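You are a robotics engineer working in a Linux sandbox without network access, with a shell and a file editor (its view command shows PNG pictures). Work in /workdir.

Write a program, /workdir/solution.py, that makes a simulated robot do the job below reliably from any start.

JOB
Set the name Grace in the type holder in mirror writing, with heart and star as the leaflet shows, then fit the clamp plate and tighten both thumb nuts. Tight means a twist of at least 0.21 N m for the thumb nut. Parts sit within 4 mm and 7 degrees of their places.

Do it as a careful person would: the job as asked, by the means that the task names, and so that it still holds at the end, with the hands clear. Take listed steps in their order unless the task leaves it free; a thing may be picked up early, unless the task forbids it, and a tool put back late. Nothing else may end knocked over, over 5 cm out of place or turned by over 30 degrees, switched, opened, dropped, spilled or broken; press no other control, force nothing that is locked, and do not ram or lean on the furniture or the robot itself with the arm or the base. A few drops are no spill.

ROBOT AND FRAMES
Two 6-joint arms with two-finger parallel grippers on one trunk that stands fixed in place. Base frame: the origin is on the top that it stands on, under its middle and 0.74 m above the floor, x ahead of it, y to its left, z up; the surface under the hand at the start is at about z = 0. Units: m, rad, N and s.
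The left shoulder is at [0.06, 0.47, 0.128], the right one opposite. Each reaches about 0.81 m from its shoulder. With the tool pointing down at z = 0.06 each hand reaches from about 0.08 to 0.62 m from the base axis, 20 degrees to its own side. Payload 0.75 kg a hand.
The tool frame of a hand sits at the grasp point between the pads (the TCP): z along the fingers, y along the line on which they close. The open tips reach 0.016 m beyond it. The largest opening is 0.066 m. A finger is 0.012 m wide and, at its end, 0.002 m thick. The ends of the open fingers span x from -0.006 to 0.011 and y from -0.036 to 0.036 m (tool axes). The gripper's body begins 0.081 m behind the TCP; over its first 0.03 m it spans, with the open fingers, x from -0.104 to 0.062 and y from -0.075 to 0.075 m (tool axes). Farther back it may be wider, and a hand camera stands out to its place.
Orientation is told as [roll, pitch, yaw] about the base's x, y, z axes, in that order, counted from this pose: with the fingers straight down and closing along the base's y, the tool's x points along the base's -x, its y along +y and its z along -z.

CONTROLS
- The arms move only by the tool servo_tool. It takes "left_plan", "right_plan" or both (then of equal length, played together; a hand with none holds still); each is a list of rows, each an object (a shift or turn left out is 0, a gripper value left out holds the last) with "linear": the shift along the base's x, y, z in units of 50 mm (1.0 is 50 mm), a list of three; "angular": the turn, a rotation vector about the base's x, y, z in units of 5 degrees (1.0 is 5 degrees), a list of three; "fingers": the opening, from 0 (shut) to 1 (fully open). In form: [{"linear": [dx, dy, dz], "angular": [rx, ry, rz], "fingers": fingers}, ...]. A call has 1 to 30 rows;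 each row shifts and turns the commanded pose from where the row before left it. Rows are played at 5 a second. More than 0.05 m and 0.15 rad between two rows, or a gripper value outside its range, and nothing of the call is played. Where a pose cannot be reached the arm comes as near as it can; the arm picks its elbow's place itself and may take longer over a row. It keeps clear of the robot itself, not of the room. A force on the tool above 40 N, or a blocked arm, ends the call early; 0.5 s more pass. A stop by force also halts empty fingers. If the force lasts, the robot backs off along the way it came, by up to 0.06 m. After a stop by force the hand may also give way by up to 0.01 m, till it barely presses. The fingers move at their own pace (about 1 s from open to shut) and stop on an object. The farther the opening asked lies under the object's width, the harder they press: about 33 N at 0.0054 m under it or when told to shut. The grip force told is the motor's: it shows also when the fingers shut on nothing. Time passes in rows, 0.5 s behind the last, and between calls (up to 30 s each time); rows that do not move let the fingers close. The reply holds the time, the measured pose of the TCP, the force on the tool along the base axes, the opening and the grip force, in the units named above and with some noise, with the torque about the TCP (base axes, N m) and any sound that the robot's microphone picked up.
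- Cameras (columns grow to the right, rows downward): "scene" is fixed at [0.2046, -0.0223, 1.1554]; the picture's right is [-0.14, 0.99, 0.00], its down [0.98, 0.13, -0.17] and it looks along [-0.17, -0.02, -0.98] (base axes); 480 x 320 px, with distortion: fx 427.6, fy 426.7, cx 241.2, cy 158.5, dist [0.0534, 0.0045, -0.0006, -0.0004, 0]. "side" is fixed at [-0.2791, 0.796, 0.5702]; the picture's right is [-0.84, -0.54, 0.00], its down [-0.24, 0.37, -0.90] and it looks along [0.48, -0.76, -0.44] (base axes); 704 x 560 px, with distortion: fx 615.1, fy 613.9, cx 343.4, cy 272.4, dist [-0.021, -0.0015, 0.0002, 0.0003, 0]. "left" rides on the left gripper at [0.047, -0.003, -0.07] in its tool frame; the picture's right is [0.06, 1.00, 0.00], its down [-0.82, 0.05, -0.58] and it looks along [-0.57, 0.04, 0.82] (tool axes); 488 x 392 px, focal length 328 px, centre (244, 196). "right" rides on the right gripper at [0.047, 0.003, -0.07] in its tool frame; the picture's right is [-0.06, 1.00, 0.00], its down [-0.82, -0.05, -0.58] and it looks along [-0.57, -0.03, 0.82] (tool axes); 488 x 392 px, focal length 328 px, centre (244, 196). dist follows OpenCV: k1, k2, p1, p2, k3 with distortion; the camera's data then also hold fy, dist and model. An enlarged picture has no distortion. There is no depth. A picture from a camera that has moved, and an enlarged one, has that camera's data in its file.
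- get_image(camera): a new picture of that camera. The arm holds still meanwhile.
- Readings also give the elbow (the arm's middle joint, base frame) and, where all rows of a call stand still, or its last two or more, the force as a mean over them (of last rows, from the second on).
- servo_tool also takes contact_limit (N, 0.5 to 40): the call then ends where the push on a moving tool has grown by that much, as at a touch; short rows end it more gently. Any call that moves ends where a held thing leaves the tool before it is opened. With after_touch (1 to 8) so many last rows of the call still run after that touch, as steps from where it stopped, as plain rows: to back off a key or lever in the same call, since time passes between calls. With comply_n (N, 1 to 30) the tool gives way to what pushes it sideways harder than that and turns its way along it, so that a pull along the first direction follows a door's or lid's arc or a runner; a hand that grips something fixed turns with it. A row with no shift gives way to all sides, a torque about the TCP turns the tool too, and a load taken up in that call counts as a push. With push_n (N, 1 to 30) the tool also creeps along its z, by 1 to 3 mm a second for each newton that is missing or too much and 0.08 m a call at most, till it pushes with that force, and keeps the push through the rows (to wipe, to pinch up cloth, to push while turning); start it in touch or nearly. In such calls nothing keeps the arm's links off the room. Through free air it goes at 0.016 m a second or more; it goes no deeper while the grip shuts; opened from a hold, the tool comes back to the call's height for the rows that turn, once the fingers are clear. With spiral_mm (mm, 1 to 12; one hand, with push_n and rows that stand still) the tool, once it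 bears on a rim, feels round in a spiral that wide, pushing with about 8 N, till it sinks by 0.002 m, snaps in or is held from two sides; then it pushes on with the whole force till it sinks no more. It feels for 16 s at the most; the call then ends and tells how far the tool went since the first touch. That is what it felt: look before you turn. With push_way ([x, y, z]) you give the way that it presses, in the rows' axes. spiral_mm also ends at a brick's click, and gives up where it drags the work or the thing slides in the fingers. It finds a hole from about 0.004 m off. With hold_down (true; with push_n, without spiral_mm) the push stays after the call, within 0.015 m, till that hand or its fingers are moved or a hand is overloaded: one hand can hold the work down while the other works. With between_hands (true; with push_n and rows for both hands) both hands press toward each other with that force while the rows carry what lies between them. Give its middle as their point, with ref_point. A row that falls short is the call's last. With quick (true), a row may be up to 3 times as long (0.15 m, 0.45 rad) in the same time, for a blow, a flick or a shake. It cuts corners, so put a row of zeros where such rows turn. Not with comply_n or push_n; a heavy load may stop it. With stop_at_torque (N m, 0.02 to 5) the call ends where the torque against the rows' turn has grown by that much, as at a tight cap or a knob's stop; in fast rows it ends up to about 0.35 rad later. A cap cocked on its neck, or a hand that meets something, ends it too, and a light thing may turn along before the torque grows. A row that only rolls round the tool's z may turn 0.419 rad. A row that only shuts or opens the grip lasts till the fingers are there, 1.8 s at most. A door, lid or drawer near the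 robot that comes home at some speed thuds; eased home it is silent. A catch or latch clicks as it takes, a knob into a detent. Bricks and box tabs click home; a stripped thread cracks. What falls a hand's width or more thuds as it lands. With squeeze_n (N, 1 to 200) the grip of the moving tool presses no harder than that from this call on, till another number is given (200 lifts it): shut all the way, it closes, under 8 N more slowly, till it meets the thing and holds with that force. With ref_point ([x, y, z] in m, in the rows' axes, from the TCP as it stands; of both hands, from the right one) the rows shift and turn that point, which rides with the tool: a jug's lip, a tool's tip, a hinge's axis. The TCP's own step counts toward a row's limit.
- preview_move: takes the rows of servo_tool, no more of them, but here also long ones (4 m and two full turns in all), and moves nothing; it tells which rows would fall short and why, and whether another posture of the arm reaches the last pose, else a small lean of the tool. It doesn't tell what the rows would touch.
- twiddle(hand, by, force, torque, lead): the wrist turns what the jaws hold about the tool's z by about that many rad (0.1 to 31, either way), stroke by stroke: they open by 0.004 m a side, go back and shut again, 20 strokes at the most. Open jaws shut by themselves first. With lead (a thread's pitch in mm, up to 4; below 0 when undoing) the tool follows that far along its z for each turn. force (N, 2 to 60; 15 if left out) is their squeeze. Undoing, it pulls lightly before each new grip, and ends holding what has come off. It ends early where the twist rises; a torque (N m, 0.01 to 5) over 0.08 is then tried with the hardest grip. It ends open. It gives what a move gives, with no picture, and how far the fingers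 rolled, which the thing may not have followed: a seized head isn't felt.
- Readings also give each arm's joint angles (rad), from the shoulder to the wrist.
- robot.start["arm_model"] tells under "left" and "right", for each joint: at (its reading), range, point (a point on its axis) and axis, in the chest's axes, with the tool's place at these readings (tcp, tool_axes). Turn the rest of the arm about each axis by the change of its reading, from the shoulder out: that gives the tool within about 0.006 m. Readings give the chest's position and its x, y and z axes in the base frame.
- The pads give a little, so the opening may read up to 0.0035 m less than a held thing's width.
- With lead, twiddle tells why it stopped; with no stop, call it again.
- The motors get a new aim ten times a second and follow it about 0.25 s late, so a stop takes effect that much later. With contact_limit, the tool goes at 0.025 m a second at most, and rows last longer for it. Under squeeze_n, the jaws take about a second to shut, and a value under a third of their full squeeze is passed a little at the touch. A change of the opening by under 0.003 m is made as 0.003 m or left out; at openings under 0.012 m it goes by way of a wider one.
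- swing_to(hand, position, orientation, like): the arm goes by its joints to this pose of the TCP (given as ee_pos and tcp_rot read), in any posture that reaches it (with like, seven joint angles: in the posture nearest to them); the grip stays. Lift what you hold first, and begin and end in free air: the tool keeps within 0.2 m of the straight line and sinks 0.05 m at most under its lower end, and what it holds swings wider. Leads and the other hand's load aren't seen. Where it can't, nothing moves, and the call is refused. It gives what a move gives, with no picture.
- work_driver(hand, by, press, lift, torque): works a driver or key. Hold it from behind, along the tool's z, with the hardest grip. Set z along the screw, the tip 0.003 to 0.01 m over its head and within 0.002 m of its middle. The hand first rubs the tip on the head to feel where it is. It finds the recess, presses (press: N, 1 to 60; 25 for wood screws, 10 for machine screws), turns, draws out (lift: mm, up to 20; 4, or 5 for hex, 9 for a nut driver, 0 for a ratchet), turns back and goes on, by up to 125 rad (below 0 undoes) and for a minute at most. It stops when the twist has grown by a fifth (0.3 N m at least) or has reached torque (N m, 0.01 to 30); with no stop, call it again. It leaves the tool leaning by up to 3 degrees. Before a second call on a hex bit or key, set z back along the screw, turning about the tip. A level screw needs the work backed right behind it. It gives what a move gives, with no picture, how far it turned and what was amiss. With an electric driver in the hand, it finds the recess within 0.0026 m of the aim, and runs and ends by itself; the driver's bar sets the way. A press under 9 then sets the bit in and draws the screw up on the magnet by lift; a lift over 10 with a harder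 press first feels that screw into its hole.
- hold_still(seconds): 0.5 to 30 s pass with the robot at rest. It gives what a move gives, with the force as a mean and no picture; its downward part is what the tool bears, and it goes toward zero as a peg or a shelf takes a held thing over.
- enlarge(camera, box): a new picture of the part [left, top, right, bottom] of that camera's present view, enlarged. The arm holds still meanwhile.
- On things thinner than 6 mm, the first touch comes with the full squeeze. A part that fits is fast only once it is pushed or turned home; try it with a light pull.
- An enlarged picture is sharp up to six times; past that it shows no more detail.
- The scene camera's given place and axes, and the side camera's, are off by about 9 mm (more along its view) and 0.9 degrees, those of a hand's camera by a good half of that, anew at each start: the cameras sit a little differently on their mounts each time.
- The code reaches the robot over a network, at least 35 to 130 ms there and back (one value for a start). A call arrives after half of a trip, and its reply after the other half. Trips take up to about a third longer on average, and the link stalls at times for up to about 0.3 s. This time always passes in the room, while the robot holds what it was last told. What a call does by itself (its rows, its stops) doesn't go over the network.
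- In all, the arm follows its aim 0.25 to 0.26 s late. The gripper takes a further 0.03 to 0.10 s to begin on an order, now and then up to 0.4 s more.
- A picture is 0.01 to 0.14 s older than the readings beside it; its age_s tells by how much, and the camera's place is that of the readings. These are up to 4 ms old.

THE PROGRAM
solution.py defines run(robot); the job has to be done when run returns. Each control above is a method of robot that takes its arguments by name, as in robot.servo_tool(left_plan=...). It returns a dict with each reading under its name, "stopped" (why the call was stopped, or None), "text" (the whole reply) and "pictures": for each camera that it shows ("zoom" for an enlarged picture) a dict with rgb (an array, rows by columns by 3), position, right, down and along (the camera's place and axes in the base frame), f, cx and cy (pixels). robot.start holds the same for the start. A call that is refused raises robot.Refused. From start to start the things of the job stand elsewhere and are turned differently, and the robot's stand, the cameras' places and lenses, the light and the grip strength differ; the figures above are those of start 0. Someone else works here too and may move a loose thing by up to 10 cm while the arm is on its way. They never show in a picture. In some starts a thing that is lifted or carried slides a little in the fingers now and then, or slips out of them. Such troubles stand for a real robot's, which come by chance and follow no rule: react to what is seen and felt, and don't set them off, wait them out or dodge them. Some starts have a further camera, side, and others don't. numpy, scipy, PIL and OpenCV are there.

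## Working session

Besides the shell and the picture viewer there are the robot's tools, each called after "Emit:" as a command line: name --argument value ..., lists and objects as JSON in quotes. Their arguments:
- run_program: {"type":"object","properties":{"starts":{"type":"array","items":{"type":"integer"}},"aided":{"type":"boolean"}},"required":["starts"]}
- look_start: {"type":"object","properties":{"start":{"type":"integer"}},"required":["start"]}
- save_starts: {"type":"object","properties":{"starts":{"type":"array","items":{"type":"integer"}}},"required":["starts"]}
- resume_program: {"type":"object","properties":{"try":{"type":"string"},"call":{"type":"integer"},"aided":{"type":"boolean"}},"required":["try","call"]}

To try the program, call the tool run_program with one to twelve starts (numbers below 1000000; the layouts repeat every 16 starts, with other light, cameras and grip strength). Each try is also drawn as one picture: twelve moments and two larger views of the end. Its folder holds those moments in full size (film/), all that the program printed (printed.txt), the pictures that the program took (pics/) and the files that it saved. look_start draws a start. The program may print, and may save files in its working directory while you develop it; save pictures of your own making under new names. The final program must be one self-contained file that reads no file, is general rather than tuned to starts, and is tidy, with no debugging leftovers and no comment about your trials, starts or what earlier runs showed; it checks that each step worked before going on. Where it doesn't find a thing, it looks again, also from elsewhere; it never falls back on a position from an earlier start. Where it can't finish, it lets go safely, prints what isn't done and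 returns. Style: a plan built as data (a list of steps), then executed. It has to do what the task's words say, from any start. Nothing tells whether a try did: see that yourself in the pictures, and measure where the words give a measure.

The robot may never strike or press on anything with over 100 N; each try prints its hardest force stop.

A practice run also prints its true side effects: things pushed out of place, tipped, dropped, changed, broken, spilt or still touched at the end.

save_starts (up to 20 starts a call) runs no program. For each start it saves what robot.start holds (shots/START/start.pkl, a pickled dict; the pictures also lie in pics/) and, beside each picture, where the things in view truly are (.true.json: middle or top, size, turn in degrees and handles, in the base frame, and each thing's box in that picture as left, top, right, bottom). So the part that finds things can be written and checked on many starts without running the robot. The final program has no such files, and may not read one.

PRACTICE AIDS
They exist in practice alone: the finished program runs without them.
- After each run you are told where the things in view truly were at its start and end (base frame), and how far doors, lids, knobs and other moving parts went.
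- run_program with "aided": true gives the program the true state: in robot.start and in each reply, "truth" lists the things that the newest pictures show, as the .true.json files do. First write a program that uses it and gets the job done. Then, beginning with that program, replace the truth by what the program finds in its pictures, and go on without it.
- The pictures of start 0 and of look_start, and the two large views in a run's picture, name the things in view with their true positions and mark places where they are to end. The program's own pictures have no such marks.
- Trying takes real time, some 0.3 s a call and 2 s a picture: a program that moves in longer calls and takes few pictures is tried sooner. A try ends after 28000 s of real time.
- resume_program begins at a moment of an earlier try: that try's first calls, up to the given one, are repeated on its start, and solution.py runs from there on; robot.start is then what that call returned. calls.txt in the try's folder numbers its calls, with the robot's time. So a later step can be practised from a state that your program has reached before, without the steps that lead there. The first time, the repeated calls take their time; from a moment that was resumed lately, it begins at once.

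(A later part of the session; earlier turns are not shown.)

```bash
cd /workdir && cat src/30_vision.py src/40_parts.py src/50_map.py
```

```text
# ------------------------------------------------------------------ pictures

Fit = namedtuple("Fit", "pose share count information")


class View:
    """One picture as a pinhole camera. Poses given to it are in that camera's frame."""

    def __init__(self, shot):
        self.rgb, self.focal = shot["rgb"], shot["f"]
        self.centre = np.array([shot["cx"], shot["cy"]]) - 0.5
        if "dist" in shot:
            lens = [np.array([[shot["f"], 0, self.centre[0]], [0, f, self.centre[1]], [0, 0, 1]])
                    for f in (shot["fy"], shot["f"])]
            self.rgb = cv2.undistort(self.rgb, lens[0], np.array(shot["dist"], float), None, lens[1])
        self.told = frame(squared([shot["right"], shot["down"], shot["along"]]), shot["position"])
        self.image = cv2.GaussianBlur(self.rgb.astype(np.float32), (0, 0), 0.8)
        self.clear = np.zeros(self.rgb.shape[:2], np.uint8)
        self.clear[3:-3, 3:-3] = 1

    def project(self, points):
        return points[..., :2] / np.maximum(points[..., 2:], 5 * MM) * self.focal + self.centre

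    def blank(self, points):
        """Leave out the part of the picture that a convex body covers."""
        hull = cv2.convexHull(np.clip(self.project(points), -2e4, 2e4).astype(np.int32))
        cv2.fillConvexPoly(self.clear, hull, 0)
        cv2.polylines(self.clear, [hull], True, 0, 7)

    def sample(self, pixels, layer=None):
        pixels = np.clip(pixels, -9, 9999).astype(np.float32)
        return cv2.remap(self.image if layer is None else layer, pixels[..., 0], pixels[..., 1], cv2.INTER_LINEAR)

    def shows(self, pixels):
        cells = np.clip(np.round(pixels), 0, np.array(self.clear.shape[::-1]) - 1).astype(int)
        return self.clear[cells[..., 1], cells[..., 0]] > 0

    def trace(self, shape, pose, screens=()):
        """Index, pixel and outward normal of each edge point of the shape that this picture should show."""
        eye = invert(pose)[:3, 3]
        index = shape.visible(eye)
        points = apply(pose, shape.points[index])
        keep = self.shows(self.project(points))
        for other, place in screens:
            keep &= ~screened(apply(invert(place), points), invert(place)[:3, 3], other.blocks)
        index, points = index[keep], points[keep]
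        across = np.cross(shape.points[index] - eye, shape.ways[index])
        across *= np.sign((across * shape.second[index]).sum(1))[:, None]
        return index, self.project(points), unit((across @ pose[:3, :3].T)[:, :2])

    def edges_near(self, pixels, normals, tones, reach):
        """How far along each normal the clearest edge lies, and its strength."""
        steps = np.arange(-reach - 1, reach + 1.1, 0.5)
        line = pixels[:, None] + normals[:, None] * steps[:, None]
        aside = normals[:, None, ::-1] * (1.5, -1.5)
        colours = sum(self.sample(line + k * aside) for k in (-1, 0, 1)) / 3
        rise = colours[:, 2:] - colours[:, :-2]
        strength = np.where(tones.any(1)[:, None], np.einsum("ijk,ik->ij", rise, tones), np.linalg.norm(rise, axis=2))
        strength = strength / (colours.mean((1, 2))[:, None] + 40) * self.shows(line[:, 1:-1])
        before, peak, after = strength[:, :-2], strength[:, 1:-1], strength[:, 2:]
        merit = np.sqrt(np.maximum(peak, 0)) * (peak >= before) * (peak >= after)
        best = np.arange(len(pixels)), (merit * np.exp(-0.5 * (steps[2:-2] / reach) ** 2)).argmax(1)
        bend = np.minimum(before[best] - 2 * peak[best] + after[best], -1e-9)
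        return steps[2:-2][best[1]] + np.clip((before[best] - after[best]) / bend / 4, -0.5, 0.5), merit[best] ** 2

    def flatten(self, plane, size, grain):
        """The picture as it lies on the xy plane of a frame, and where it is clear."""
        corner = plane @ shift(*(1 - np.array(size)) / 2 * grain)
        rays = np.c_[corner[:3, :2] * grain, corner[:3, 3]]
        onto = np.r_[self.focal * rays[:2] + np.outer(self.centre, rays[2]), rays[2:]]
        ahead = np.add.outer(rays[2, 1] * np.arange(size[1]), rays[2, 0] * np.arange(size[0])) > -rays[2, 2]
        blur = 0.4 * grain * self.focal / np.linalg.norm(plane[:3, 3])
        image = cv2.GaussianBlur(self.image, (0, 0), blur) if blur > 0.7 else self.image
        return (cv2.warpPerspective(image, onto, size, flags=cv2.WARP_INVERSE_MAP | cv2.INTER_LINEAR),
                (cv2.warpPerspective(self.clear, onto, size, flags=cv2.WARP_INVERSE_MAP) > 0) & ahead)


FAINTEST_EDGE = 0.018


def fit(shape, view, guess, doubt, screens=(), reach=1.5 * MM, start=None):
    """Lay the shape's edges on those of the picture. `doubt` is the guess's covariance along the shape's own axes;
    `screens` are (shape, pose) pairs of things that may stand in front; `reach` is how far off the start may be."""
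    pose, firmness = guess if start is None else start, np.linalg.inv(doubt)
    for stage in (1, 0.6, 0.35, 0.2, 0.1, 0):
        index, pixels, normals = view.trace(shape, pose, screens)
        if len(index) < 12:
            return Fit(guess, 0.0, 0, np.zeros((6, 6)))
        own = shape.points[index]
        span = np.clip(stage * reach * view.focal / np.median(apply(pose, own)[:, 2]), 2, 30)
        offset, strength = view.edges_near(pixels, normals, shape.tone[index], round(span))
        lines = (normals * (pixels - view.centre)).sum(1) + offset
        weight = (strength > FAINTEST_EDGE) * np.minimum(strength / (4 * FAINTEST_EDGE), 1)
        for narrowing in (1, 0.6, 0.4, 0.3):
            points = apply(pose, own)
            along = (normals * points[:, :2]).sum(1) * view.focal / points[:, 2]
            slope = np.c_[normals * view.focal, -along] / points[:, 2:] @ pose[:3, :3]
            slope, miss = np.c_[slope, np.cross(own, slope)], lines - along
            trust = weight / (1 + (miss / (narrowing * span)) ** 2) ** 2 * min(1, 100 / len(own)) / (span / 2) ** 2
            information = slope.T * trust @ slope
            pull = slope.T @ (trust * miss) - firmness @ untwist(invert(guess) @ pose)
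            pose = pose @ twist(np.linalg.solve(information + firmness, pull))
    count = int(((abs(miss) < 1) & (weight > 0)).sum())
    return Fit(pose, count / len(index), count, information)


def edge_maps(colours, clear):
    """Direction of the edges in a flattened picture: as rise of brightness, and doubled for edges of any kind."""
    gx, gy = (cv2.Sobel(np.log(colours + 20), cv2.CV_32F, *order) / 8 for order in ((1, 0), (0, 1)))
    rise = np.dstack([gx.mean(2), gy.mean(2)])
    doubled = np.dstack([(gx * gx - gy * gy).mean(2), (2 * gx * gy).mean(2)])
    maps = np.dstack([rise / (np.linalg.norm(rise, axis=2, keepdims=True) + 0.04),
                      doubled / (np.linalg.norm(doubled, axis=2, keepdims=True) + 0.02 ** 2)])
    return maps * cv2.erode(clear.astype(np.uint8), np.ones((3, 3), np.uint8))[..., None]


def search(shape, view, guess, radius, variants, screens=(), keep=4):
    """The poses that match best when the variants of the guess slide over its plane by up to the radius."""
    plane = guess @ shift(z=shape.top)
    half = math.ceil(1.15 * shape.radius / shape.grain)
    slide = math.ceil(radius / shape.grain)
    maps = edge_maps(*view.flatten(plane, (2 * (half + slide) + 1,) * 2, shape.grain))
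    eye, peaks = invert(plane)[:3, 3], []
    for pose in variants:
        index = shape.visible(invert(pose)[:3, 3])
        index = index[shape.points[index, 2] > shape.top - 0.3 * shape.radius]
        for other, place in screens:
            index = index[~screened(apply(invert(place) @ pose, shape.points[index]), invert(place)[:3, 3], other.blocks)]
        onto = invert(plane) @ pose
        rays = apply(onto, shape.points[index]) - eye
        across = np.cross(rays, shape.ways[index] @ onto[:3, :3].T)
        nx, ny = unit(across[:, :2] * np.sign((across * (shape.second[index] @ onto[:3, :3].T)).sum(1))[:, None]).T
        sign = np.sign(shape.tone[index].sum(1))
        marks = np.c_[sign * nx, sign * ny, (sign == 0) * (nx * nx - ny * ny), (sign == 0) * 2 * nx * ny]
        cells = np.round((eye - rays * eye[2] / rays[:, 2:])[:, :2] / shape.grain).astype(int) + half
        inside = ((cells >= 0) & (cells <= 2 * half)).all(1)
        stencil = np.zeros((2 * half + 1, 2 * half + 1, 4), np.float32)
        np.add.at(stencil, (cells[inside, 1], cells[inside, 0]), marks[inside] / max(len(index), 1))
        scores = cv2.matchTemplate(maps, cv2.GaussianBlur(stencil, (0, 0), 0.7), cv2.TM_CCORR)
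        for _ in range(2):
            _, score, _, cell = cv2.minMaxLoc(scores)
            peaks.append((score, plane @ shift(*(np.subtract(cell, slide) * shape.grain)) @ onto))
            cv2.circle(scores, cell, 4, -1, -1)
    return sorted(peaks, key=lambda peak: -peak[0])[:keep]


def variants_of(shape, guess, turn, roll, rise):
    """The guess turned about its z and its x, and moved along the line of sight, by up to these amounts."""
    def steps(limit, step):
        count = math.ceil(limit / step - 0.5)
        return np.linspace(-limit, limit, 2 * count + 1) if count > 0 else [0.0]
    fineness = 2.2 * shape.grain / shape.radius
    top = apply(guess, shape.top * Z)
    return [shift(*(unit(top) * depth)) @ guess @ spin(Z, yaw) @ spin(X, tilt) for yaw in steps(turn, fineness)
            for tilt in steps(roll, 13 * DEG) for depth in steps(rise, 2 * fineness * np.linalg.norm(top))]


def locate(shape, view, guess, doubt, screens=()):
    """The best fit of the shape anywhere that the doubt about the guess allows."""
    sigma = np.sqrt(np.diag(doubt))
    radius, starts = 3 * np.linalg.norm(sigma[:3]) / 1.4, [guess]
    if radius > 2.5 * shape.grain:
        variants = variants_of(shape, guess, min(2.5 * sigma[5], math.pi), 2 * sigma[3], 2 * sigma[2])
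        starts += [pose for _, pose in search(shape, view, guess, radius, variants, screens)]
    reach = min(radius, 2.5 * shape.grain)
    return max((fit(shape, view, guess, doubt, screens, reach, start) for start in starts), key=lambda found: found.count)


# ------------------------------------------------------------------ the parts

# Each type's face seen from above, in tenths of a millimetre: the outline, then its holes.
GLYPHS = {
    "A": "-16,82 -68,-67 -70,-69 -80,-72 -80,-81 -16,-82 -13,-79 -15,-72 -31,-69 -17,-30 -15,-28 37,-28 40,-29 "
         "52,-69 34,-72 34,-82 42,-82 80,-82 80,-72 69,-69 68,-66 16,81 / 10,54 13,51 33,-10 34,-14 -10,-14 "
         "-12,-12",
    "B": "66,82 -18,82 -36,77 -46,70 -51,64 -55,52 -55,33 -46,16 -30,6 -43,3 -58,-6 -65,-21 -66,-35 -64,-51 "
         "-59,-61 -49,-72 -36,-78 -16,-82 66,-80 66,-74 65,-71 50,-68 48,66 49,69 65,72 66,75 / 13,-2 15,-8 "
         "15,-65 11,-67 -17,-67 -25,-60 -30,-50 -32,-29 -29,-17 -24,-9 -13,-2 / -10,67 -1,68 14,68 15,14 13,12 "
         "-4,12 -11,14 -16,18 -20,26 -21,43 -19,59",
    "C": "-64,75 -67,71 -67,38 -65,35 -56,35 -54,59 -39,66 -17,69 0,66 12,60 21,50 28,33 30,17 31,-10 28,-31 "
         "21,-49 8,-62 -6,-68 -29,-68 -50,-61 -55,-56 -59,-32 -61,-30 -69,-31 -69,-71 -54,-76 -35,-80 -4,-82 "
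         "21,-77 41,-67 59,-48 69,-20 69,9 66,27 62,41 53,56 37,71 10,81 -25,82",
    "E": "-54,81 -54,43 -52,40 -45,40 -41,65 -38,67 9,68 12,66 12,9 -22,9 -26,25 -35,26 -36,-24 -26,-24 -23,-7 "
         "10,-6 12,-65 10,-68 -45,-67 -47,-64 -53,-36 -62,-36 -61,-80 -59,-82 61,-82 62,-78 62,-72 45,-69 "
         "45,67 62,72 62,80 60,82",
    "G": "-57,73 -57,70 -58,36 -48,36 -45,55 -42,59 -22,68 1,69 15,65 22,60 29,53 36,37 40,18 40,-11 35,-38 "
         "25,-56 13,-65 0,-68 -14,-68 -28,-64 -28,-22 -28,-19 -12,-16 -10,-14 -11,-7 -76,-6 -76,-16 -62,-19 "
         "-62,-71 -34,-79 5,-82 29,-78 50,-67 65,-49 73,-30 75,-14 76,3 73,26 68,41 59,57 40,73 17,81 0,82 "
         "-25,81",
    "K": "82,80 11,82 11,75 13,72 28,69 30,7 -33,68 -22,73 -22,81 -70,81 -70,72 -54,70 -15,31 -7,22 -69,-68 "
         "-82,-72 -82,-81 -35,-82 11,-13 18,-4 30,-15 29,-67 9,-72 9,-82 82,-82 82,-72 65,-69 64,-65 63,68 "
         "66,69 82,72",
    "R": "73,82 -6,82 -24,77 -39,68 -47,54 -50,40 -49,22 -42,3 -24,-10 -58,-69 -73,-72 -73,-81 -29,-82 5,-17 "
         "8,-13 21,-12 24,-14 24,-67 22,-69 7,-72 6,-80 9,-82 72,-82 72,-72 57,-69 56,67 58,69 72,72 / -8,65 "
         "3,68 22,68 24,66 24,3 21,1 -2,2 -10,7 -15,13 -18,29 -18,47 -15,58",
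    "heart": "55,82 33,82 29,81 10,69 0,51 -2,53 -11,69 -30,82 -55,81 -71,69 -77,63 -85,38 -76,10 -57,-14 -12,-59 "
             "0,-79 13,-57 56,-15 77,9 85,39 77,65",
    "star": "-89,20 -87,17 -40,-21 -56,-83 0,-50 55,-82 56,-79 41,-21 89,18 25,25 1,81 -2,78 -25,25",
}
TYPE_FOOT, TYPE_BODY, TYPE_SHOULDER, TYPE_NECK, TYPE_HEIGHT = np.multiply((26, 20.8, 7, 21.2, 23), MM)
HOLDER_SIZE, HOLDER_LEVEL = (231 * MM, 48.4 * MM), 26 * MM
SLOT_SIZE, SLOT_DEPTH = (127 * MM, 27.5 * MM), 8 * MM
STUD_OFFSET, STUD_RADIUS, STUD_HEIGHT = 97.5 * MM, 3 * MM, 16 * MM
PLATE_SIZE, PLATE_WINDOW, PLATE_HEIGHT = (230.7 * MM, 43.7 * MM), (129.6 * MM, 22.7 * MM), 5 * MM
NUT_RADIUS, NUT_HUB, NUT_HEIGHT = 14 * MM, 5 * MM, 16 * MM
CASE_FLOOR, FINGER_TIP = 5 * MM, 16.75 * MM


def type_shape(glyph):
    """Origin under the foot, x along the row, y toward the top of the letter."""
    loops = [np.array([corner.split(",") for corner in loop.split()], float) * MM / 10 for loop in glyph.split("/")]
    width = np.ptp(loops[0][:, 0]) + 2.6 * MM
    foot, body = oblong(width, TYPE_FOOT), oblong(width, TYPE_BODY)
    feet = prism(foot, 0, TYPE_SHOULDER, BRASS, MM)
    edges = [rim(loop, TYPE_HEIGHT, GLYPH, MM) for loop in loops]
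    edges += [rim(oblong(width - 1.2 * MM, TYPE_BODY - 1.2 * MM), TYPE_NECK, INLAY, MM),
              uprights(body, TYPE_SHOULDER, TYPE_NECK, BRASS, MM),
              feet[(feet[:, 2] < TYPE_SHOULDER) | (abs(feet[:, 1]) > TYPE_BODY / 2)]]
    shape = Shape(edges, [block(width, TYPE_FOOT, 0, TYPE_SHOULDER), block(width, TYPE_BODY, 0, TYPE_NECK)],
                  TYPE_HEIGHT, 0.6 * MM)
    shape.width, shape.loops = width, loops
    return shape


def holder_shape():
    """Origin in the middle of the top face, x toward the handle."""
    edges = [rim(oblong(*HOLDER_SIZE), 0, ANY, 2 * MM), rim(oblong(*SLOT_SIZE)[::-1], 0, ANY, 1.5 * MM)]
    for x in (-STUD_OFFSET, STUD_OFFSET):
        edges.append(uprights(ring(STUD_RADIUS, x), MM, STUD_HEIGHT - MM, ANY, MM))
    return Shape(edges, walls(HOLDER_SIZE, SLOT_SIZE, -20 * MM, 0), 0, 1.5 * MM)


def plate_shape():
    """Origin in the middle of the lower face, x along its length."""
    sill = rim(oblong(*PLATE_WINDOW)[::-1], 0, DARK, 2 * MM, True, -Z)
    edges = [prism(oblong(*PLATE_SIZE), 0, PLATE_HEIGHT, DARK, 2 * MM), sill[abs(sill[:, 1]) < 10 * MM],
             rim(oblong(*PLATE_WINDOW)[::-1], PLATE_HEIGHT, ANY, 2 * MM)]
    edges += [rim(ring(3.7 * MM, x, 12)[::-1], PLATE_HEIGHT, ANY, 2 * MM) for x in (-STUD_OFFSET, STUD_OFFSET)]
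    return Shape(edges, walls(PLATE_SIZE, PLATE_WINDOW, 0, PLATE_HEIGHT), PLATE_HEIGHT, 1.5 * MM)


def nut_shape():
    """Origin under the hub."""
    chamfer = 0.7 * MM
    lobes, low, high = ring(1, corners=36) * np.tile([[NUT_RADIUS], [NUT_RADIUS - chamfer]], (18, 1)), NUT_HUB, NUT_HEIGHT
    edges = [rim(lobes, high - chamfer, DARK, MM, True), rim(lobes, low + chamfer, DARK, MM, True, -Z),
             uprights(ring(NUT_RADIUS - chamfer / 2), low + chamfer, high - chamfer, DARK, MM),
             rim(ring(3.3 * MM)[::-1], high, ANY, MM)]
    blocks = [block(26.6 * MM * math.cos(angle), 26.6 * MM * math.sin(angle), low, high) for angle in (0.3, 0.62, 0.95, 1.27)]
    return Shape(edges, blocks, high, 0.8 * MM)


def finger_shape(opening):
    """The outline of both fingers as their own camera sees it, in the tool's frame."""
    eye, edges = np.array([47, 0, -70]) * MM, []
    for side in (-1, 1):
        for start, end, outward, pitch in (((7, 0, 16.75), (-1, 0, 16.75), -side * Y, 0.5),
                                           ((-3, 0.25, 14.3), (-24.2, 6.15, -44), -side * Y, 2),
                                           ((8.5, 4.2, 12.4), (14.1, 15.9, -15), X + Z, 1.5)):
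            a, b = (np.multiply(point, (MM, side * MM, MM)) + side * opening / 2 * Y for point in (start, end))
            normal = unit(np.cross(b - a, eye - a))
            facing = np.cross(normal, unit(b - a))
            edges.append(edge(a, b, facing * np.sign(facing @ (eye - a)), normal * np.sign(normal @ outward),
                              DARK, False, pitch * MM))
    return Shape(edges)


def finger_bodies(opening):
    """Corners of the convex bodies that make up the fingers, in the tool's frame."""
    blade = [(7.9, 0, 17), (-2.1, 0, 17), (8.3, 3.8, 13.4), (-24, 6, -44), (18, 24, -34), (-24, 30, -44), (18, 6, -40)]
    root = [(x, y, z) for x in (-10, 23) for y in (5, 45) for z in (-37, -50)]
    return [np.multiply(body, (MM, side * MM, MM)) + side * opening / 2 * Y for side in (-1, 1) for body in (blade, root)]


TYPES = {name: type_shape(glyph) for name, glyph in GLYPHS.items()}
HOLDER, PLATE, NUT = holder_shape(), plate_shape(), nut_shape()


# ------------------------------------------------------------------ the map

# A picture, who took it, where its carrier was read to be, how that reading errs, and the camera's pose on it.
Sight = namedtuple("Sight", "view sensor reading lever mount")


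class Map:
    """One Kalman filter over the poses of the things and the errors of the arms and cameras that see them."""

    def __init__(self):
        self.slots, self.poses = {}, {}
        self.errors, self.covariance = np.zeros(0), np.zeros((0, 0))

    def enter(self, name, covariance):
        """Give an entry this uncertainty, untied from all the others."""
        if name not in self.slots:
            self.slots[name] = len(self.errors) + np.arange(len(covariance))
            self.errors = np.r_[self.errors, np.zeros(len(covariance))]
            self.covariance = block_diag(self.covariance, covariance)
        self.fade(name, 0, covariance)

    def fade(self, name, kept, covariance):
        slot = self.slots[name]
        self.errors[slot] *= kept
        self.covariance[slot] *= kept
        self.covariance[:, slot] *= kept
        self.covariance[np.ix_(slot, slot)] += (1 - kept ** 2) * covariance

    def loosen(self, name, covariance):
        self.covariance[np.ix_(self.slots[name], self.slots[name])] += covariance

    def put(self, name, pose, doubt):
        self.poses[name] = pose
        self.enter(name, doubt)

    def error_of(self, sensor, lever):
        """How far the truth lies from a reading. The lever holds a matrix for each entry that it depends on."""
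        return sum(matrix @ self.errors[self.slots[sensor, part]] for part, matrix in lever.items())

    def carrier(self, sight):
        return moved(sight.reading, self.error_of(sight.sensor, sight.lever))

    def camera(self, sight):
        return self.carrier(sight) @ sight.mount

    def expect(self, name, sight):
        """The thing's pose before the camera, its uncertainty, and how it depends on the entries."""
        pose, carrier = self.poses[name], self.carrier(sight)
        along = np.kron(np.eye(2), pose[:3, :3].T)
        along[:3, 3:] = pose[:3, :3].T @ np.cross(np.eye(3), carrier[:3, 3] - pose[:3, 3])
        slope = np.zeros((6, len(self.errors)))
        slope[:, self.slots[name]] = np.eye(6)
        for part, matrix in sight.lever.items():
            slope[:, self.slots[sight.sensor, part]] = -along @ matrix
        doubt = slope @ self.covariance @ slope.T + spread(0.1, 0.15)
        return invert(carrier @ sight.mount) @ pose, doubt, slope

    def sighted(self, name, sight, pose, doubt):
        """Enter a thing anew of which a picture shows only the direction and the yaw."""
        camera = self.camera(sight)
        ray = unit(apply(invert(pose), camera[:3, 3]))
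        information = block_diag((np.eye(3) - np.outer(ray, ray)) / (2.5 * MM) ** 2, np.diag([0, 0, 1 / (2.5 * DEG) ** 2]))
        self.put(name, pose, doubt + spread((200, 200, 0), (0, 0, 30)))
        self.learn(name, sight, Fit(invert(camera) @ pose, 1.0, 0, information))

    def learn(self, name, sight, found):
        """Take in a fit that was made with the expected pose and its uncertainty."""
        guess, doubt, slope = self.expect(name, sight)
        tie = self.covariance @ slope.T
        self.errors += tie @ np.linalg.solve(doubt, untwist(invert(guess) @ found.pose))
        self.covariance -= tie @ np.linalg.solve(np.eye(6) + found.information @ doubt, found.information) @ tie.T
        self.covariance = (self.covariance + self.covariance.T) / 2
        for thing in self.poses:
            self.poses[thing] = self.poses[thing] @ twist(self.errors[self.slots[thing]])
            self.errors[self.slots[thing]] = 0
```

```bash
cd /workdir && cat src/60_arm.py src/70_survey.py
```

```text
# ------------------------------------------------------------------ the arms

DOWN = frame(np.diag([-1.0, 1.0, -1.0]))
JOINTS = [0, 1, 3, 4, 5, 6]
FRICTION_LAG, SMALLEST_TURN = np.array([2.7, 19, 5.5, 2.2, 3.5, 2]) * 1e-3, 1.5e-3
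MOST_SAG = 0.08
LOCAL_ERROR = spread(1, 0.3)
FULL_OPENING = 66 * MM
FAST, SLOW = 28 * MM, 6 * MM
NEAREST, REACH = 0.158, 0.56


class Trouble(Exception):
    """A step did not work as meant."""


class Arm:
    """An arm with its gripper and camera. Poses given to it are true ones, as far as the map knows them.
    `command` is the pose that the robot was last told, `sag` how far the joints come to rest short of it."""

    def __init__(self, robot, world, side):
        self.robot, self.world, self.side = robot, world, side
        model, chest = robot.start["arm_model"][side], np.array(robot.start["chest position"])
        self.zero = np.array(model["at"])[JOINTS]
        self.pivots, self.axes = np.array(model["point"])[JOINTS] + chest, unit(np.array(model["axis"])[JOINTS])
        self.rest = frame(squared(model["tool_axes"]), model["tcp"] + chest)
        self.shoulder = self.pivots[1] * (1, 1, 0)
        offsets, reach = np.diag((np.array([2, 1.5, 1.5, 3, 2.5, 2.5]) * DEG) ** 2), self.chain(self.zero)[1][:3]
        world.enter((side, "joints"), np.linalg.inv(np.linalg.inv(offsets) + reach.T @ reach / (5 * MM) ** 2))
        world.enter((side, "tool"), spread(3, 0.3))
        world.enter((side, "local"), LOCAL_ERROR)
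        self.note(robot.start)
        self.command = level(self.reading[:3, 3], yaw_of(self.reading @ DOWN)) @ DOWN
        self.aim, self.sag = self.angles, self.solve(self.command, self.angles, true=False) - self.angles
        self.told_mount = invert(self.reading) @ View(robot.start["pictures"][side]).told
        self.mount = self.told_mount
        self.load, self.hold, self.adrift = None, np.eye(4), False

    def chain(self, angles):
        """The tool's pose at these joint angles, and its Jacobian."""
        turns = Rotation.from_rotvec(self.axes * (angles - self.zero)[:, None]).as_matrix()
        pose, axes, pivots = np.eye(4), [], []
        for turn, axis, pivot in zip(turns, self.axes, self.pivots):
            axes.append(pose[:3, :3] @ axis)
            pivots.append(apply(pose, pivot))
            pose = pose @ frame(turn, pivot - turn @ pivot)
        pose = pose @ self.rest
        return pose, np.c_[np.cross(axes, pose[:3, 3] - pivots), axes].T

    def lever(self, pose, jacobian):
        return {"joints": jacobian, "tool": np.kron(np.eye(2), pose[:3, :3]), "local": np.eye(6)}

    def solve(self, pose, angles, true=True):
        """The joint readings, near the given ones, at which the tool has this true (or read) pose."""
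        for _ in range(30):
            reading, jacobian = self.chain(angles)
            miss = gap(moved(reading, true * self.world.error_of(self.side, self.lever(reading, jacobian))), pose)
            step = np.linalg.solve(jacobian.T @ jacobian + 1e-6 * np.eye(6), jacobian.T @ miss)
            angles = angles + step * 0.3 / max(0.3, abs(step).max())
            if abs(step).max() < 1e-4:
                break
        return angles

    def note(self, reply):
        turn = Rotation.from_euler("xyz", reply[self.side + "_tcp_rot"]).as_matrix()
        self.reading = frame(turn, reply[self.side + "_ee_pos"]) @ DOWN
        self.angles = self.solve(self.reading, np.array(reply[self.side + "_joint angles"])[JOINTS], true=False)
        self.opening = reply[self.side + "_gripper_width"]
        self.force = np.linalg.norm(reply[self.side + "_ft_force"])
        self.torque = -self.reading[:3, 2] @ reply[self.side + "_ft_torque"]

    @property
    def pose(self):
        return moved(self.reading, self.world.error_of(self.side, self.lever(*self.chain(self.angles))))

    @property
    def wrist(self):
        """The point of the wrist's axis that lies beside the tool's origin, in the tool's frame."""
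        return shift(*-self.world.errors[self.world.slots[self.side, "tool"]][:2])

    def doubt(self, name, pose):
        """How far off a thing would seem to be, as a standard deviation, with the tool at this pose."""
        reading, jacobian = self.chain(self.solve(pose, self.angles))
        sight = Sight(None, self.side, reading, self.lever(reading, jacobian), self.mount)
        return math.sqrt(np.diag(self.world.expect(name, sight)[1])[:3].max())

    def polar(self, pose):
        """Radius, bearing and height about the shoulder's axis, and the tool's turn relative to that bearing."""
        x, y, z = pose[:3, 3] - self.shoulder
        bearing = math.atan2(y, x)
        return np.r_[math.hypot(x, y), bearing, z, untwist(spin(Z, -bearing) @ pose @ DOWN)[3:]]

    def from_polar(self, polar):
        return level(self.shoulder, polar[1]) @ twist(np.r_[polar[0], 0, polar[2:]]) @ DOWN

    def path(self, poses, pace):
        """The pose for each row of a move through these poses, sweeping round the shoulder."""
        path = [self.pose]
        for pose in poses:
            start, end = self.polar(path[-1]), self.polar(pose)
            turn = np.linalg.norm(end[3:] - start[3:] + Z * (end[1] - start[1]))
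            count = max(1, math.ceil(np.linalg.norm(gap(path[-1], pose)[:3]) / pace), math.ceil(turn / 0.12))
            path += [self.from_polar(polar) for polar in np.linspace(start, end, count + 1)[1:]]
        return path[1:]

    def reaches(self, *poses):
        """Whether the arm can go through these poses with something to spare."""
        if not NEAREST < self.polar(poses[-1] @ shift(z=-0.1))[0] < REACH:
            return False
        angles, readings = self.angles, []
        for pose in self.path(poses, 80 * MM):
            angles = self.solve(pose, angles)
            readings.append(self.chain(angles + self.sag)[0])
        readings = [self.command] + readings[::-math.ceil(len(readings) / 30)][::-1]
        rows = [row_of(gap(*pair)) for pair in zip(readings, readings[1:])]
        try:
            return "every row is in reach" in self.robot.preview_move(**{self.side + "_plan": rows})["text"]
        except self.robot.Refused:
            return False

    def move(self, *poses, pace=FAST, opening=None, touching=False):
        """Go through the poses. Each joint is led by its lag, given time to arrive and then left slack.
        Raises Trouble if the robot ends the move early."""
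        if self.adrift:
            self.settle()
        before, self.aim, commands, heading = self.reading, self.angles, [], np.zeros(6)
        for pose in self.path(poses, pace):
            last, self.aim = self.aim, self.solve(pose, self.aim)
            change = np.clip((self.aim - last) / SMALLEST_TURN, -1, 1)
            heading = np.where(change * heading > 0, np.clip(heading + change, -1, 1), change)
            commands.append(self.aim + FRICTION_LAG * heading)
        stopped = self.play(self.rows(commands + [commands[-1]] * (2 if pace > SLOW else 1) + [self.aim], opening))
        way, miss = gap(before, self.reading), gap(self.chain(self.aim)[0], self.reading)
        kept = math.exp(-np.linalg.norm(way[:3]) / 0.4 - np.linalg.norm(way[3:]) / 3 - 0.05 * touching)
        self.world.fade((self.side, "local"), kept, LOCAL_ERROR)
        if stopped:
            raise Trouble(f"the {self.side} arm was stopped: {stopped}")
        if not touching:
            astray = np.linalg.norm(miss[:3]) > 4 * MM or np.linalg.norm(miss[3:]) > 0.7 * DEG
            self.sag = np.clip(self.sag + (self.aim - self.angles) * (1 if astray else 0.5), -MOST_SAG, MOST_SAG)

    def settle(self):
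        """Tell the robot outright the pose that it is in, so that its command is known again."""
        command = self.chain(self.angles + self.sag)[0]
        turn = Rotation.from_matrix((command @ DOWN)[:3, :3]).as_euler("xyz")
        with suppress(self.robot.Refused):
            self.note(self.robot.swing_to(hand=self.side, position=command[:3, 3].tolist(), orientation=turn.tolist(),
                                          like=np.insert(self.angles, 2, 0).tolist()))
            self.command, self.adrift = command, False

    def roll(self, angle, **options):
        """Turn the wrist alone, about the tool's z."""
        halves = [self.aim + np.eye(6)[5] * angle * part for part in (0.5, 1)]
        self.aim = halves[1]
        if self.play(self.rows(halves, turn=0.44 if "quick" in options else 0.148), **options):
            self.aim = np.r_[halves[1][:5], self.angles[5]]

    def grip(self, opening):
        self.play([row_of(np.zeros(6), opening)])

    def rows(self, commands, opening=None, turn=0.148):
        """The rows that take the joints through these angles."""
        rows = []
        for angles in commands:
            step = gap(self.command, self.chain(angles + self.sag)[0])
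            parts = math.ceil(max(np.linalg.norm(step[:3]) / 0.048, np.linalg.norm(step[3:]) / turn, 1))
            rows += [row_of(step / parts, opening)] * parts
            self.command = moved(self.command, step)
        return rows

    def play(self, rows, **options):
        """Gives the reason if the robot ends the rows early. It then goes on from where the arm is."""
        for first in range(0, len(rows), 30):
            reply = self.robot.servo_tool(**{self.side + "_plan": rows[first:first + 30]}, **options)
            self.note(reply)
            if reply["stopped"] or "out of reach" in reply["text"]:
                self.aim, self.command, self.adrift = self.angles, self.chain(self.angles + self.sag / 2)[0], True
            if reply["stopped"]:
                return reply["stopped"]
        return None

    def look(self):
        view = View(self.robot.get_image(camera=self.side)["pictures"][self.side])
        self.reading = view.told @ invert(self.told_mount)
        self.angles = self.solve(self.reading, self.angles, true=False)
        for body in finger_bodies(self.opening):
            view.blank(apply(invert(self.mount), body))
        return Sight(view, self.side, self.reading, self.lever(*self.chain(self.angles)), self.mount)

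    def calibrate(self):
        """Find how the camera sits on the hand from the outline of the fingers. Tells whether that worked."""
        view, fingers = View(self.robot.get_image(camera=self.side)["pictures"][self.side]), finger_shape(self.opening)
        told = invert(self.told_mount)
        found = max((fit(fingers, view, told, spread(6, 0.35), reach=7 * MM, start=shift(x * MM, y * MM) @ told)
                     for x in (-6, 0, 6) for y in (-6, 0, 6)), key=lambda found: found.count)
        self.mount = invert(found.pose)
        return found.share > 0.8


def row_of(step, opening=None):
    row = {"linear": (step[:3] / 0.05).tolist(), "angular": (step[3:] / (5 * DEG)).tolist()}
    return row if opening is None else {**row, "fingers": min(1.0, opening / FULL_OPENING)}


# ------------------------------------------------------------------ finding things on the table

CHART, CHART_SIZE = shift(0.2, 0, 24 * MM), (280, 420)
COARSE, FINE = 3 * MM, 0.75 * MM

# How things look from above: each area has its colour, its outline and the outline of what is left out of it.
SKETCHES = {
    "holder": [("red", oblong(70 * MM, 14 * MM) + (195 * MM, 0), None),
               ("teal", oblong(250 * MM, 68 * MM), oblong(*HOLDER_SIZE))],
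    "plate": [("blue", oblong(*PLATE_SIZE), oblong(*PLATE_WINDOW)),
              ("not blue", oblong(120 * MM, 12 * MM), None),
              ("not blue", oblong(250 * MM, 62 * MM), oblong(*PLATE_SIZE))],
    "nut": [("black", ring(12 * MM), None), ("ground", ring(25 * MM), ring(18 * MM)),
            ("not black", ring(22 * MM), ring(17 * MM))],
    "type": [("not ground", ring(9 * MM), None), ("ground", ring(31 * MM), ring(23 * MM))],
}


def enlargements(robot, camera, whole, pose):
    """Enlarged pictures that together show what the whole view, from this pose, holds of the working area."""
    size = np.array(whole.clear.shape[::-1])
    count = math.ceil(np.clip(pose[2, 3] / whole.focal / FINE, 3, 5))
    x, y = np.meshgrid(*(np.linspace(-0.47, 0.47, 24) * cells * COARSE for cells in CHART_SIZE))
    pixels = whole.project(apply(invert(pose) @ CHART, np.dstack([x, y, 0 * x]).reshape(-1, 3)))
    for tile in np.unique(pixels[whole.shows(pixels)] * count // size, axis=0):
        corners = np.clip(np.array([tile, tile + 1]) * size / count + [[-2], [2]], 0, size)
        yield View(robot.enlarge(camera=camera, box=corners.round().astype(int).ravel().tolist())["pictures"]["zoom"])


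def paint(size, grain, outer, inner=None):
    """A square mask of the area between two outlines."""
    mask = np.zeros((size, size), np.uint8)
    for outline, value in ((outer, 255), (inner, 0)):
        if outline is not None:
            cv2.fillPoly(mask, [np.round((outline / grain + (size - 1) / 2) * 16).astype(np.int32)], value, shift=4)
    return mask.astype(np.float32) / 255


def face_of(name):
    """A type's top as a small picture: the bright glyph on its dark ground, with a grey margin."""
    outline, *holes = TYPES[name].loops
    ground, glyph = (paint(192, FINE / 6, shape) for shape in (oblong(TYPES[name].width - MM, TYPE_BODY - MM), outline))
    face = 0.45 * (1 - ground) + glyph - sum(paint(192, FINE / 6, hole) for hole in holes)
    return cv2.GaussianBlur(cv2.resize(face, (32, 32), interpolation=cv2.INTER_AREA), (0, 0), 0.7)


class Chart:
    """Pictures taken from one camera pose, laid flat on the table, with a map for each kind of colour."""

    def __init__(self, views, camera):
        self.eye, size = camera[:3, 3], tuple(round(cells * COARSE / FINE) for cells in CHART_SIZE)
        self.image = np.zeros((*size[::-1], 3), np.float32)
        for view in views:
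            image, clear = view.flatten(invert(camera) @ CHART, size, FINE)
            self.image[clear] = image[clear]
        logs = np.log(cv2.resize(self.image, CHART_SIZE, interpolation=cv2.INTER_AREA) + 8)
        colours = np.dstack([logs[..., 0] - logs[..., 1], logs[..., 2] - logs[..., 1], logs.mean(2)])
        self.places = self.place_of(np.dstack(np.meshgrid(*map(np.arange, CHART_SIZE))))
        shown = colours[..., 2] > math.log(9)
        middle = colours[shown & (self.places[..., 0] < 0.35)]
        red, blue, light = np.moveaxis(colours - np.median(middle[middle[:, 2] >= np.median(middle[:, 2])], axis=0), 2, 0)
        kinds = {"table": (abs(red) < 0.06) & (blue > -0.08) & (blue < 0.045) & (light > -0.75),
                 "wood": (red > 0.09) & (red < 0.3) & (blue < -0.08) & (blue > -0.36) & (light > -0.9),
                 "red": (red > 0.45) & (blue > -0.15), "teal": (red < -0.16) & (blue < -0.9 * red),
                 "blue": (blue - red > 0.3) & (blue > 0.2) & (blue > -0.9 * red),
                 "black": (light < -0.85) & (blue > -0.03)}
        kinds["ground"] = kinds["table"] | kinds["wood"]
        kinds.update({"not " + kind: ~mask for kind, mask in kinds.items()})
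        self.kinds = {kind: (mask & shown).astype(np.float32) for kind, mask in kinds.items()}

    @staticmethod
    def place_of(cells):
        flat = (np.asarray(cells) - (np.array(CHART_SIZE) - 1) / 2) * COARSE
        return apply(CHART, np.insert(flat, 2, 0, axis=-1))

    def share(self, kind, outer, inner, yaw=0.0):
        """For each cell, how much of this area round it has this kind of colour."""
        turned = [None if outline is None else outline @ spin(Z, -yaw)[:2, :2] for outline in (outer, inner)]
        mask = paint(2 * math.ceil(abs(turned[0]).max() / COARSE) + 1, COARSE, *turned)
        return cv2.filter2D(self.kinds[kind], -1, mask / mask.sum(), borderType=cv2.BORDER_CONSTANT)

    def matches(self, sketch, yaws, least, most):
        """Cell and yaw of the best matches with a sketch."""
        scores = np.array([np.prod([self.share(*area, yaw) for area in SKETCHES[sketch]], axis=0) for yaw in yaws])
        best = scores.max(0)
        for _ in range(most):
            _, score, _, (column, row) = cv2.minMaxLoc(best)
            if score < least:
                return
            cv2.circle(best, (column, row), 8, 0, -1)
            yield np.array([column, row]), yaws[scores[:, row, column].argmax()]

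    def stand(self, cell, yaw, floor, height):
        """The pose of a thing whose top, at this height over its floor, shows in this cell."""
        ray = self.place_of(cell) - self.eye
        return level(self.eye + ray * (floor + height - self.eye[2]) / ray[2] - height * Z, yaw)

    def floor_at(self, cell):
        column, row = np.round(cell).astype(int)
        return CASE_FLOOR * (self.share("wood", ring(28 * MM), ring(18 * MM))[row, column] > 0.4)

    def holders(self):
        return [self.stand(*match, HOLDER_LEVEL, -10 * MM) for match in self.matches("holder", np.arange(180) * 2 * DEG, 0.2, 1)]

    def plates(self):
        return [self.stand(*match, 8 * MM, PLATE_HEIGHT) for match in self.matches("plate", np.arange(90) * 2 * DEG, 0.35, 1)]

    def nuts(self):
        return [self.stand(cell, 90 * DEG, self.floor_at(cell), NUT_HEIGHT - 3 * MM)
                for cell, _ in self.matches("nut", [0.0], 0.52, 2)]

    def types(self):
        """The pose of each type, told from the others by its glyph."""
        faces, bright, readings = {name: face_of(name) for name in TYPES}, self.image[..., :2].sum(2), []
        for cell, _ in self.matches("type", [0.0], 0.35, 24):
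            tries = []
            for yaw in np.arange(72) * 5 * DEG:
                turn = spin(Z, yaw)[:2, :2]
                corner = (cell + 0.5) * COARSE / FINE - 0.5 - turn @ (31.5, 31.5)
                patch = cv2.warpAffine(bright, np.c_[turn, corner], (64, 64), flags=cv2.WARP_INVERSE_MAP | cv2.INTER_LINEAR)
                for name, face in faces.items():
                    _, score, _, at = cv2.minMaxLoc(cv2.matchTemplate(patch, face, cv2.TM_CCOEFF_NORMED))
                    tries.append((score, name, yaw, cell + turn @ np.subtract(at, 16) * FINE / COARSE))
            readings.append(max(tries, key=lambda entry: entry[0]))
        self.readings = readings
        return {name: self.stand(cell, yaw, self.floor_at(cell), TYPE_HEIGHT)
                for score, name, yaw, cell in sorted(readings, key=lambda entry: entry[0]) if score > 0.7}

    def free_spot(self, shoulders):
        """The place on the bare table with most room that both arms reach well, and that room."""
        bare = cv2.medianBlur(self.kinds["table"].astype(np.uint8), 3)
        room = np.minimum(cv2.distanceTransform(bare, cv2.DIST_L2, 5) * COARSE,
                          np.linalg.norm(self.places[..., :2], axis=2) - 0.1)
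        stretch = np.max([np.linalg.norm(self.places - shoulder, axis=2) for shoulder in shoulders], axis=0)
        merit = np.minimum(room, 65 * MM) - 0.1 * stretch - (stretch > REACH - 10 * MM) - (self.places[..., 0] < 0.1)
        row, column = np.unravel_index(merit.argmax(), merit.shape)
        return self.stand((column, row), -90 * DEG, 0, 0), room[row, column]
```

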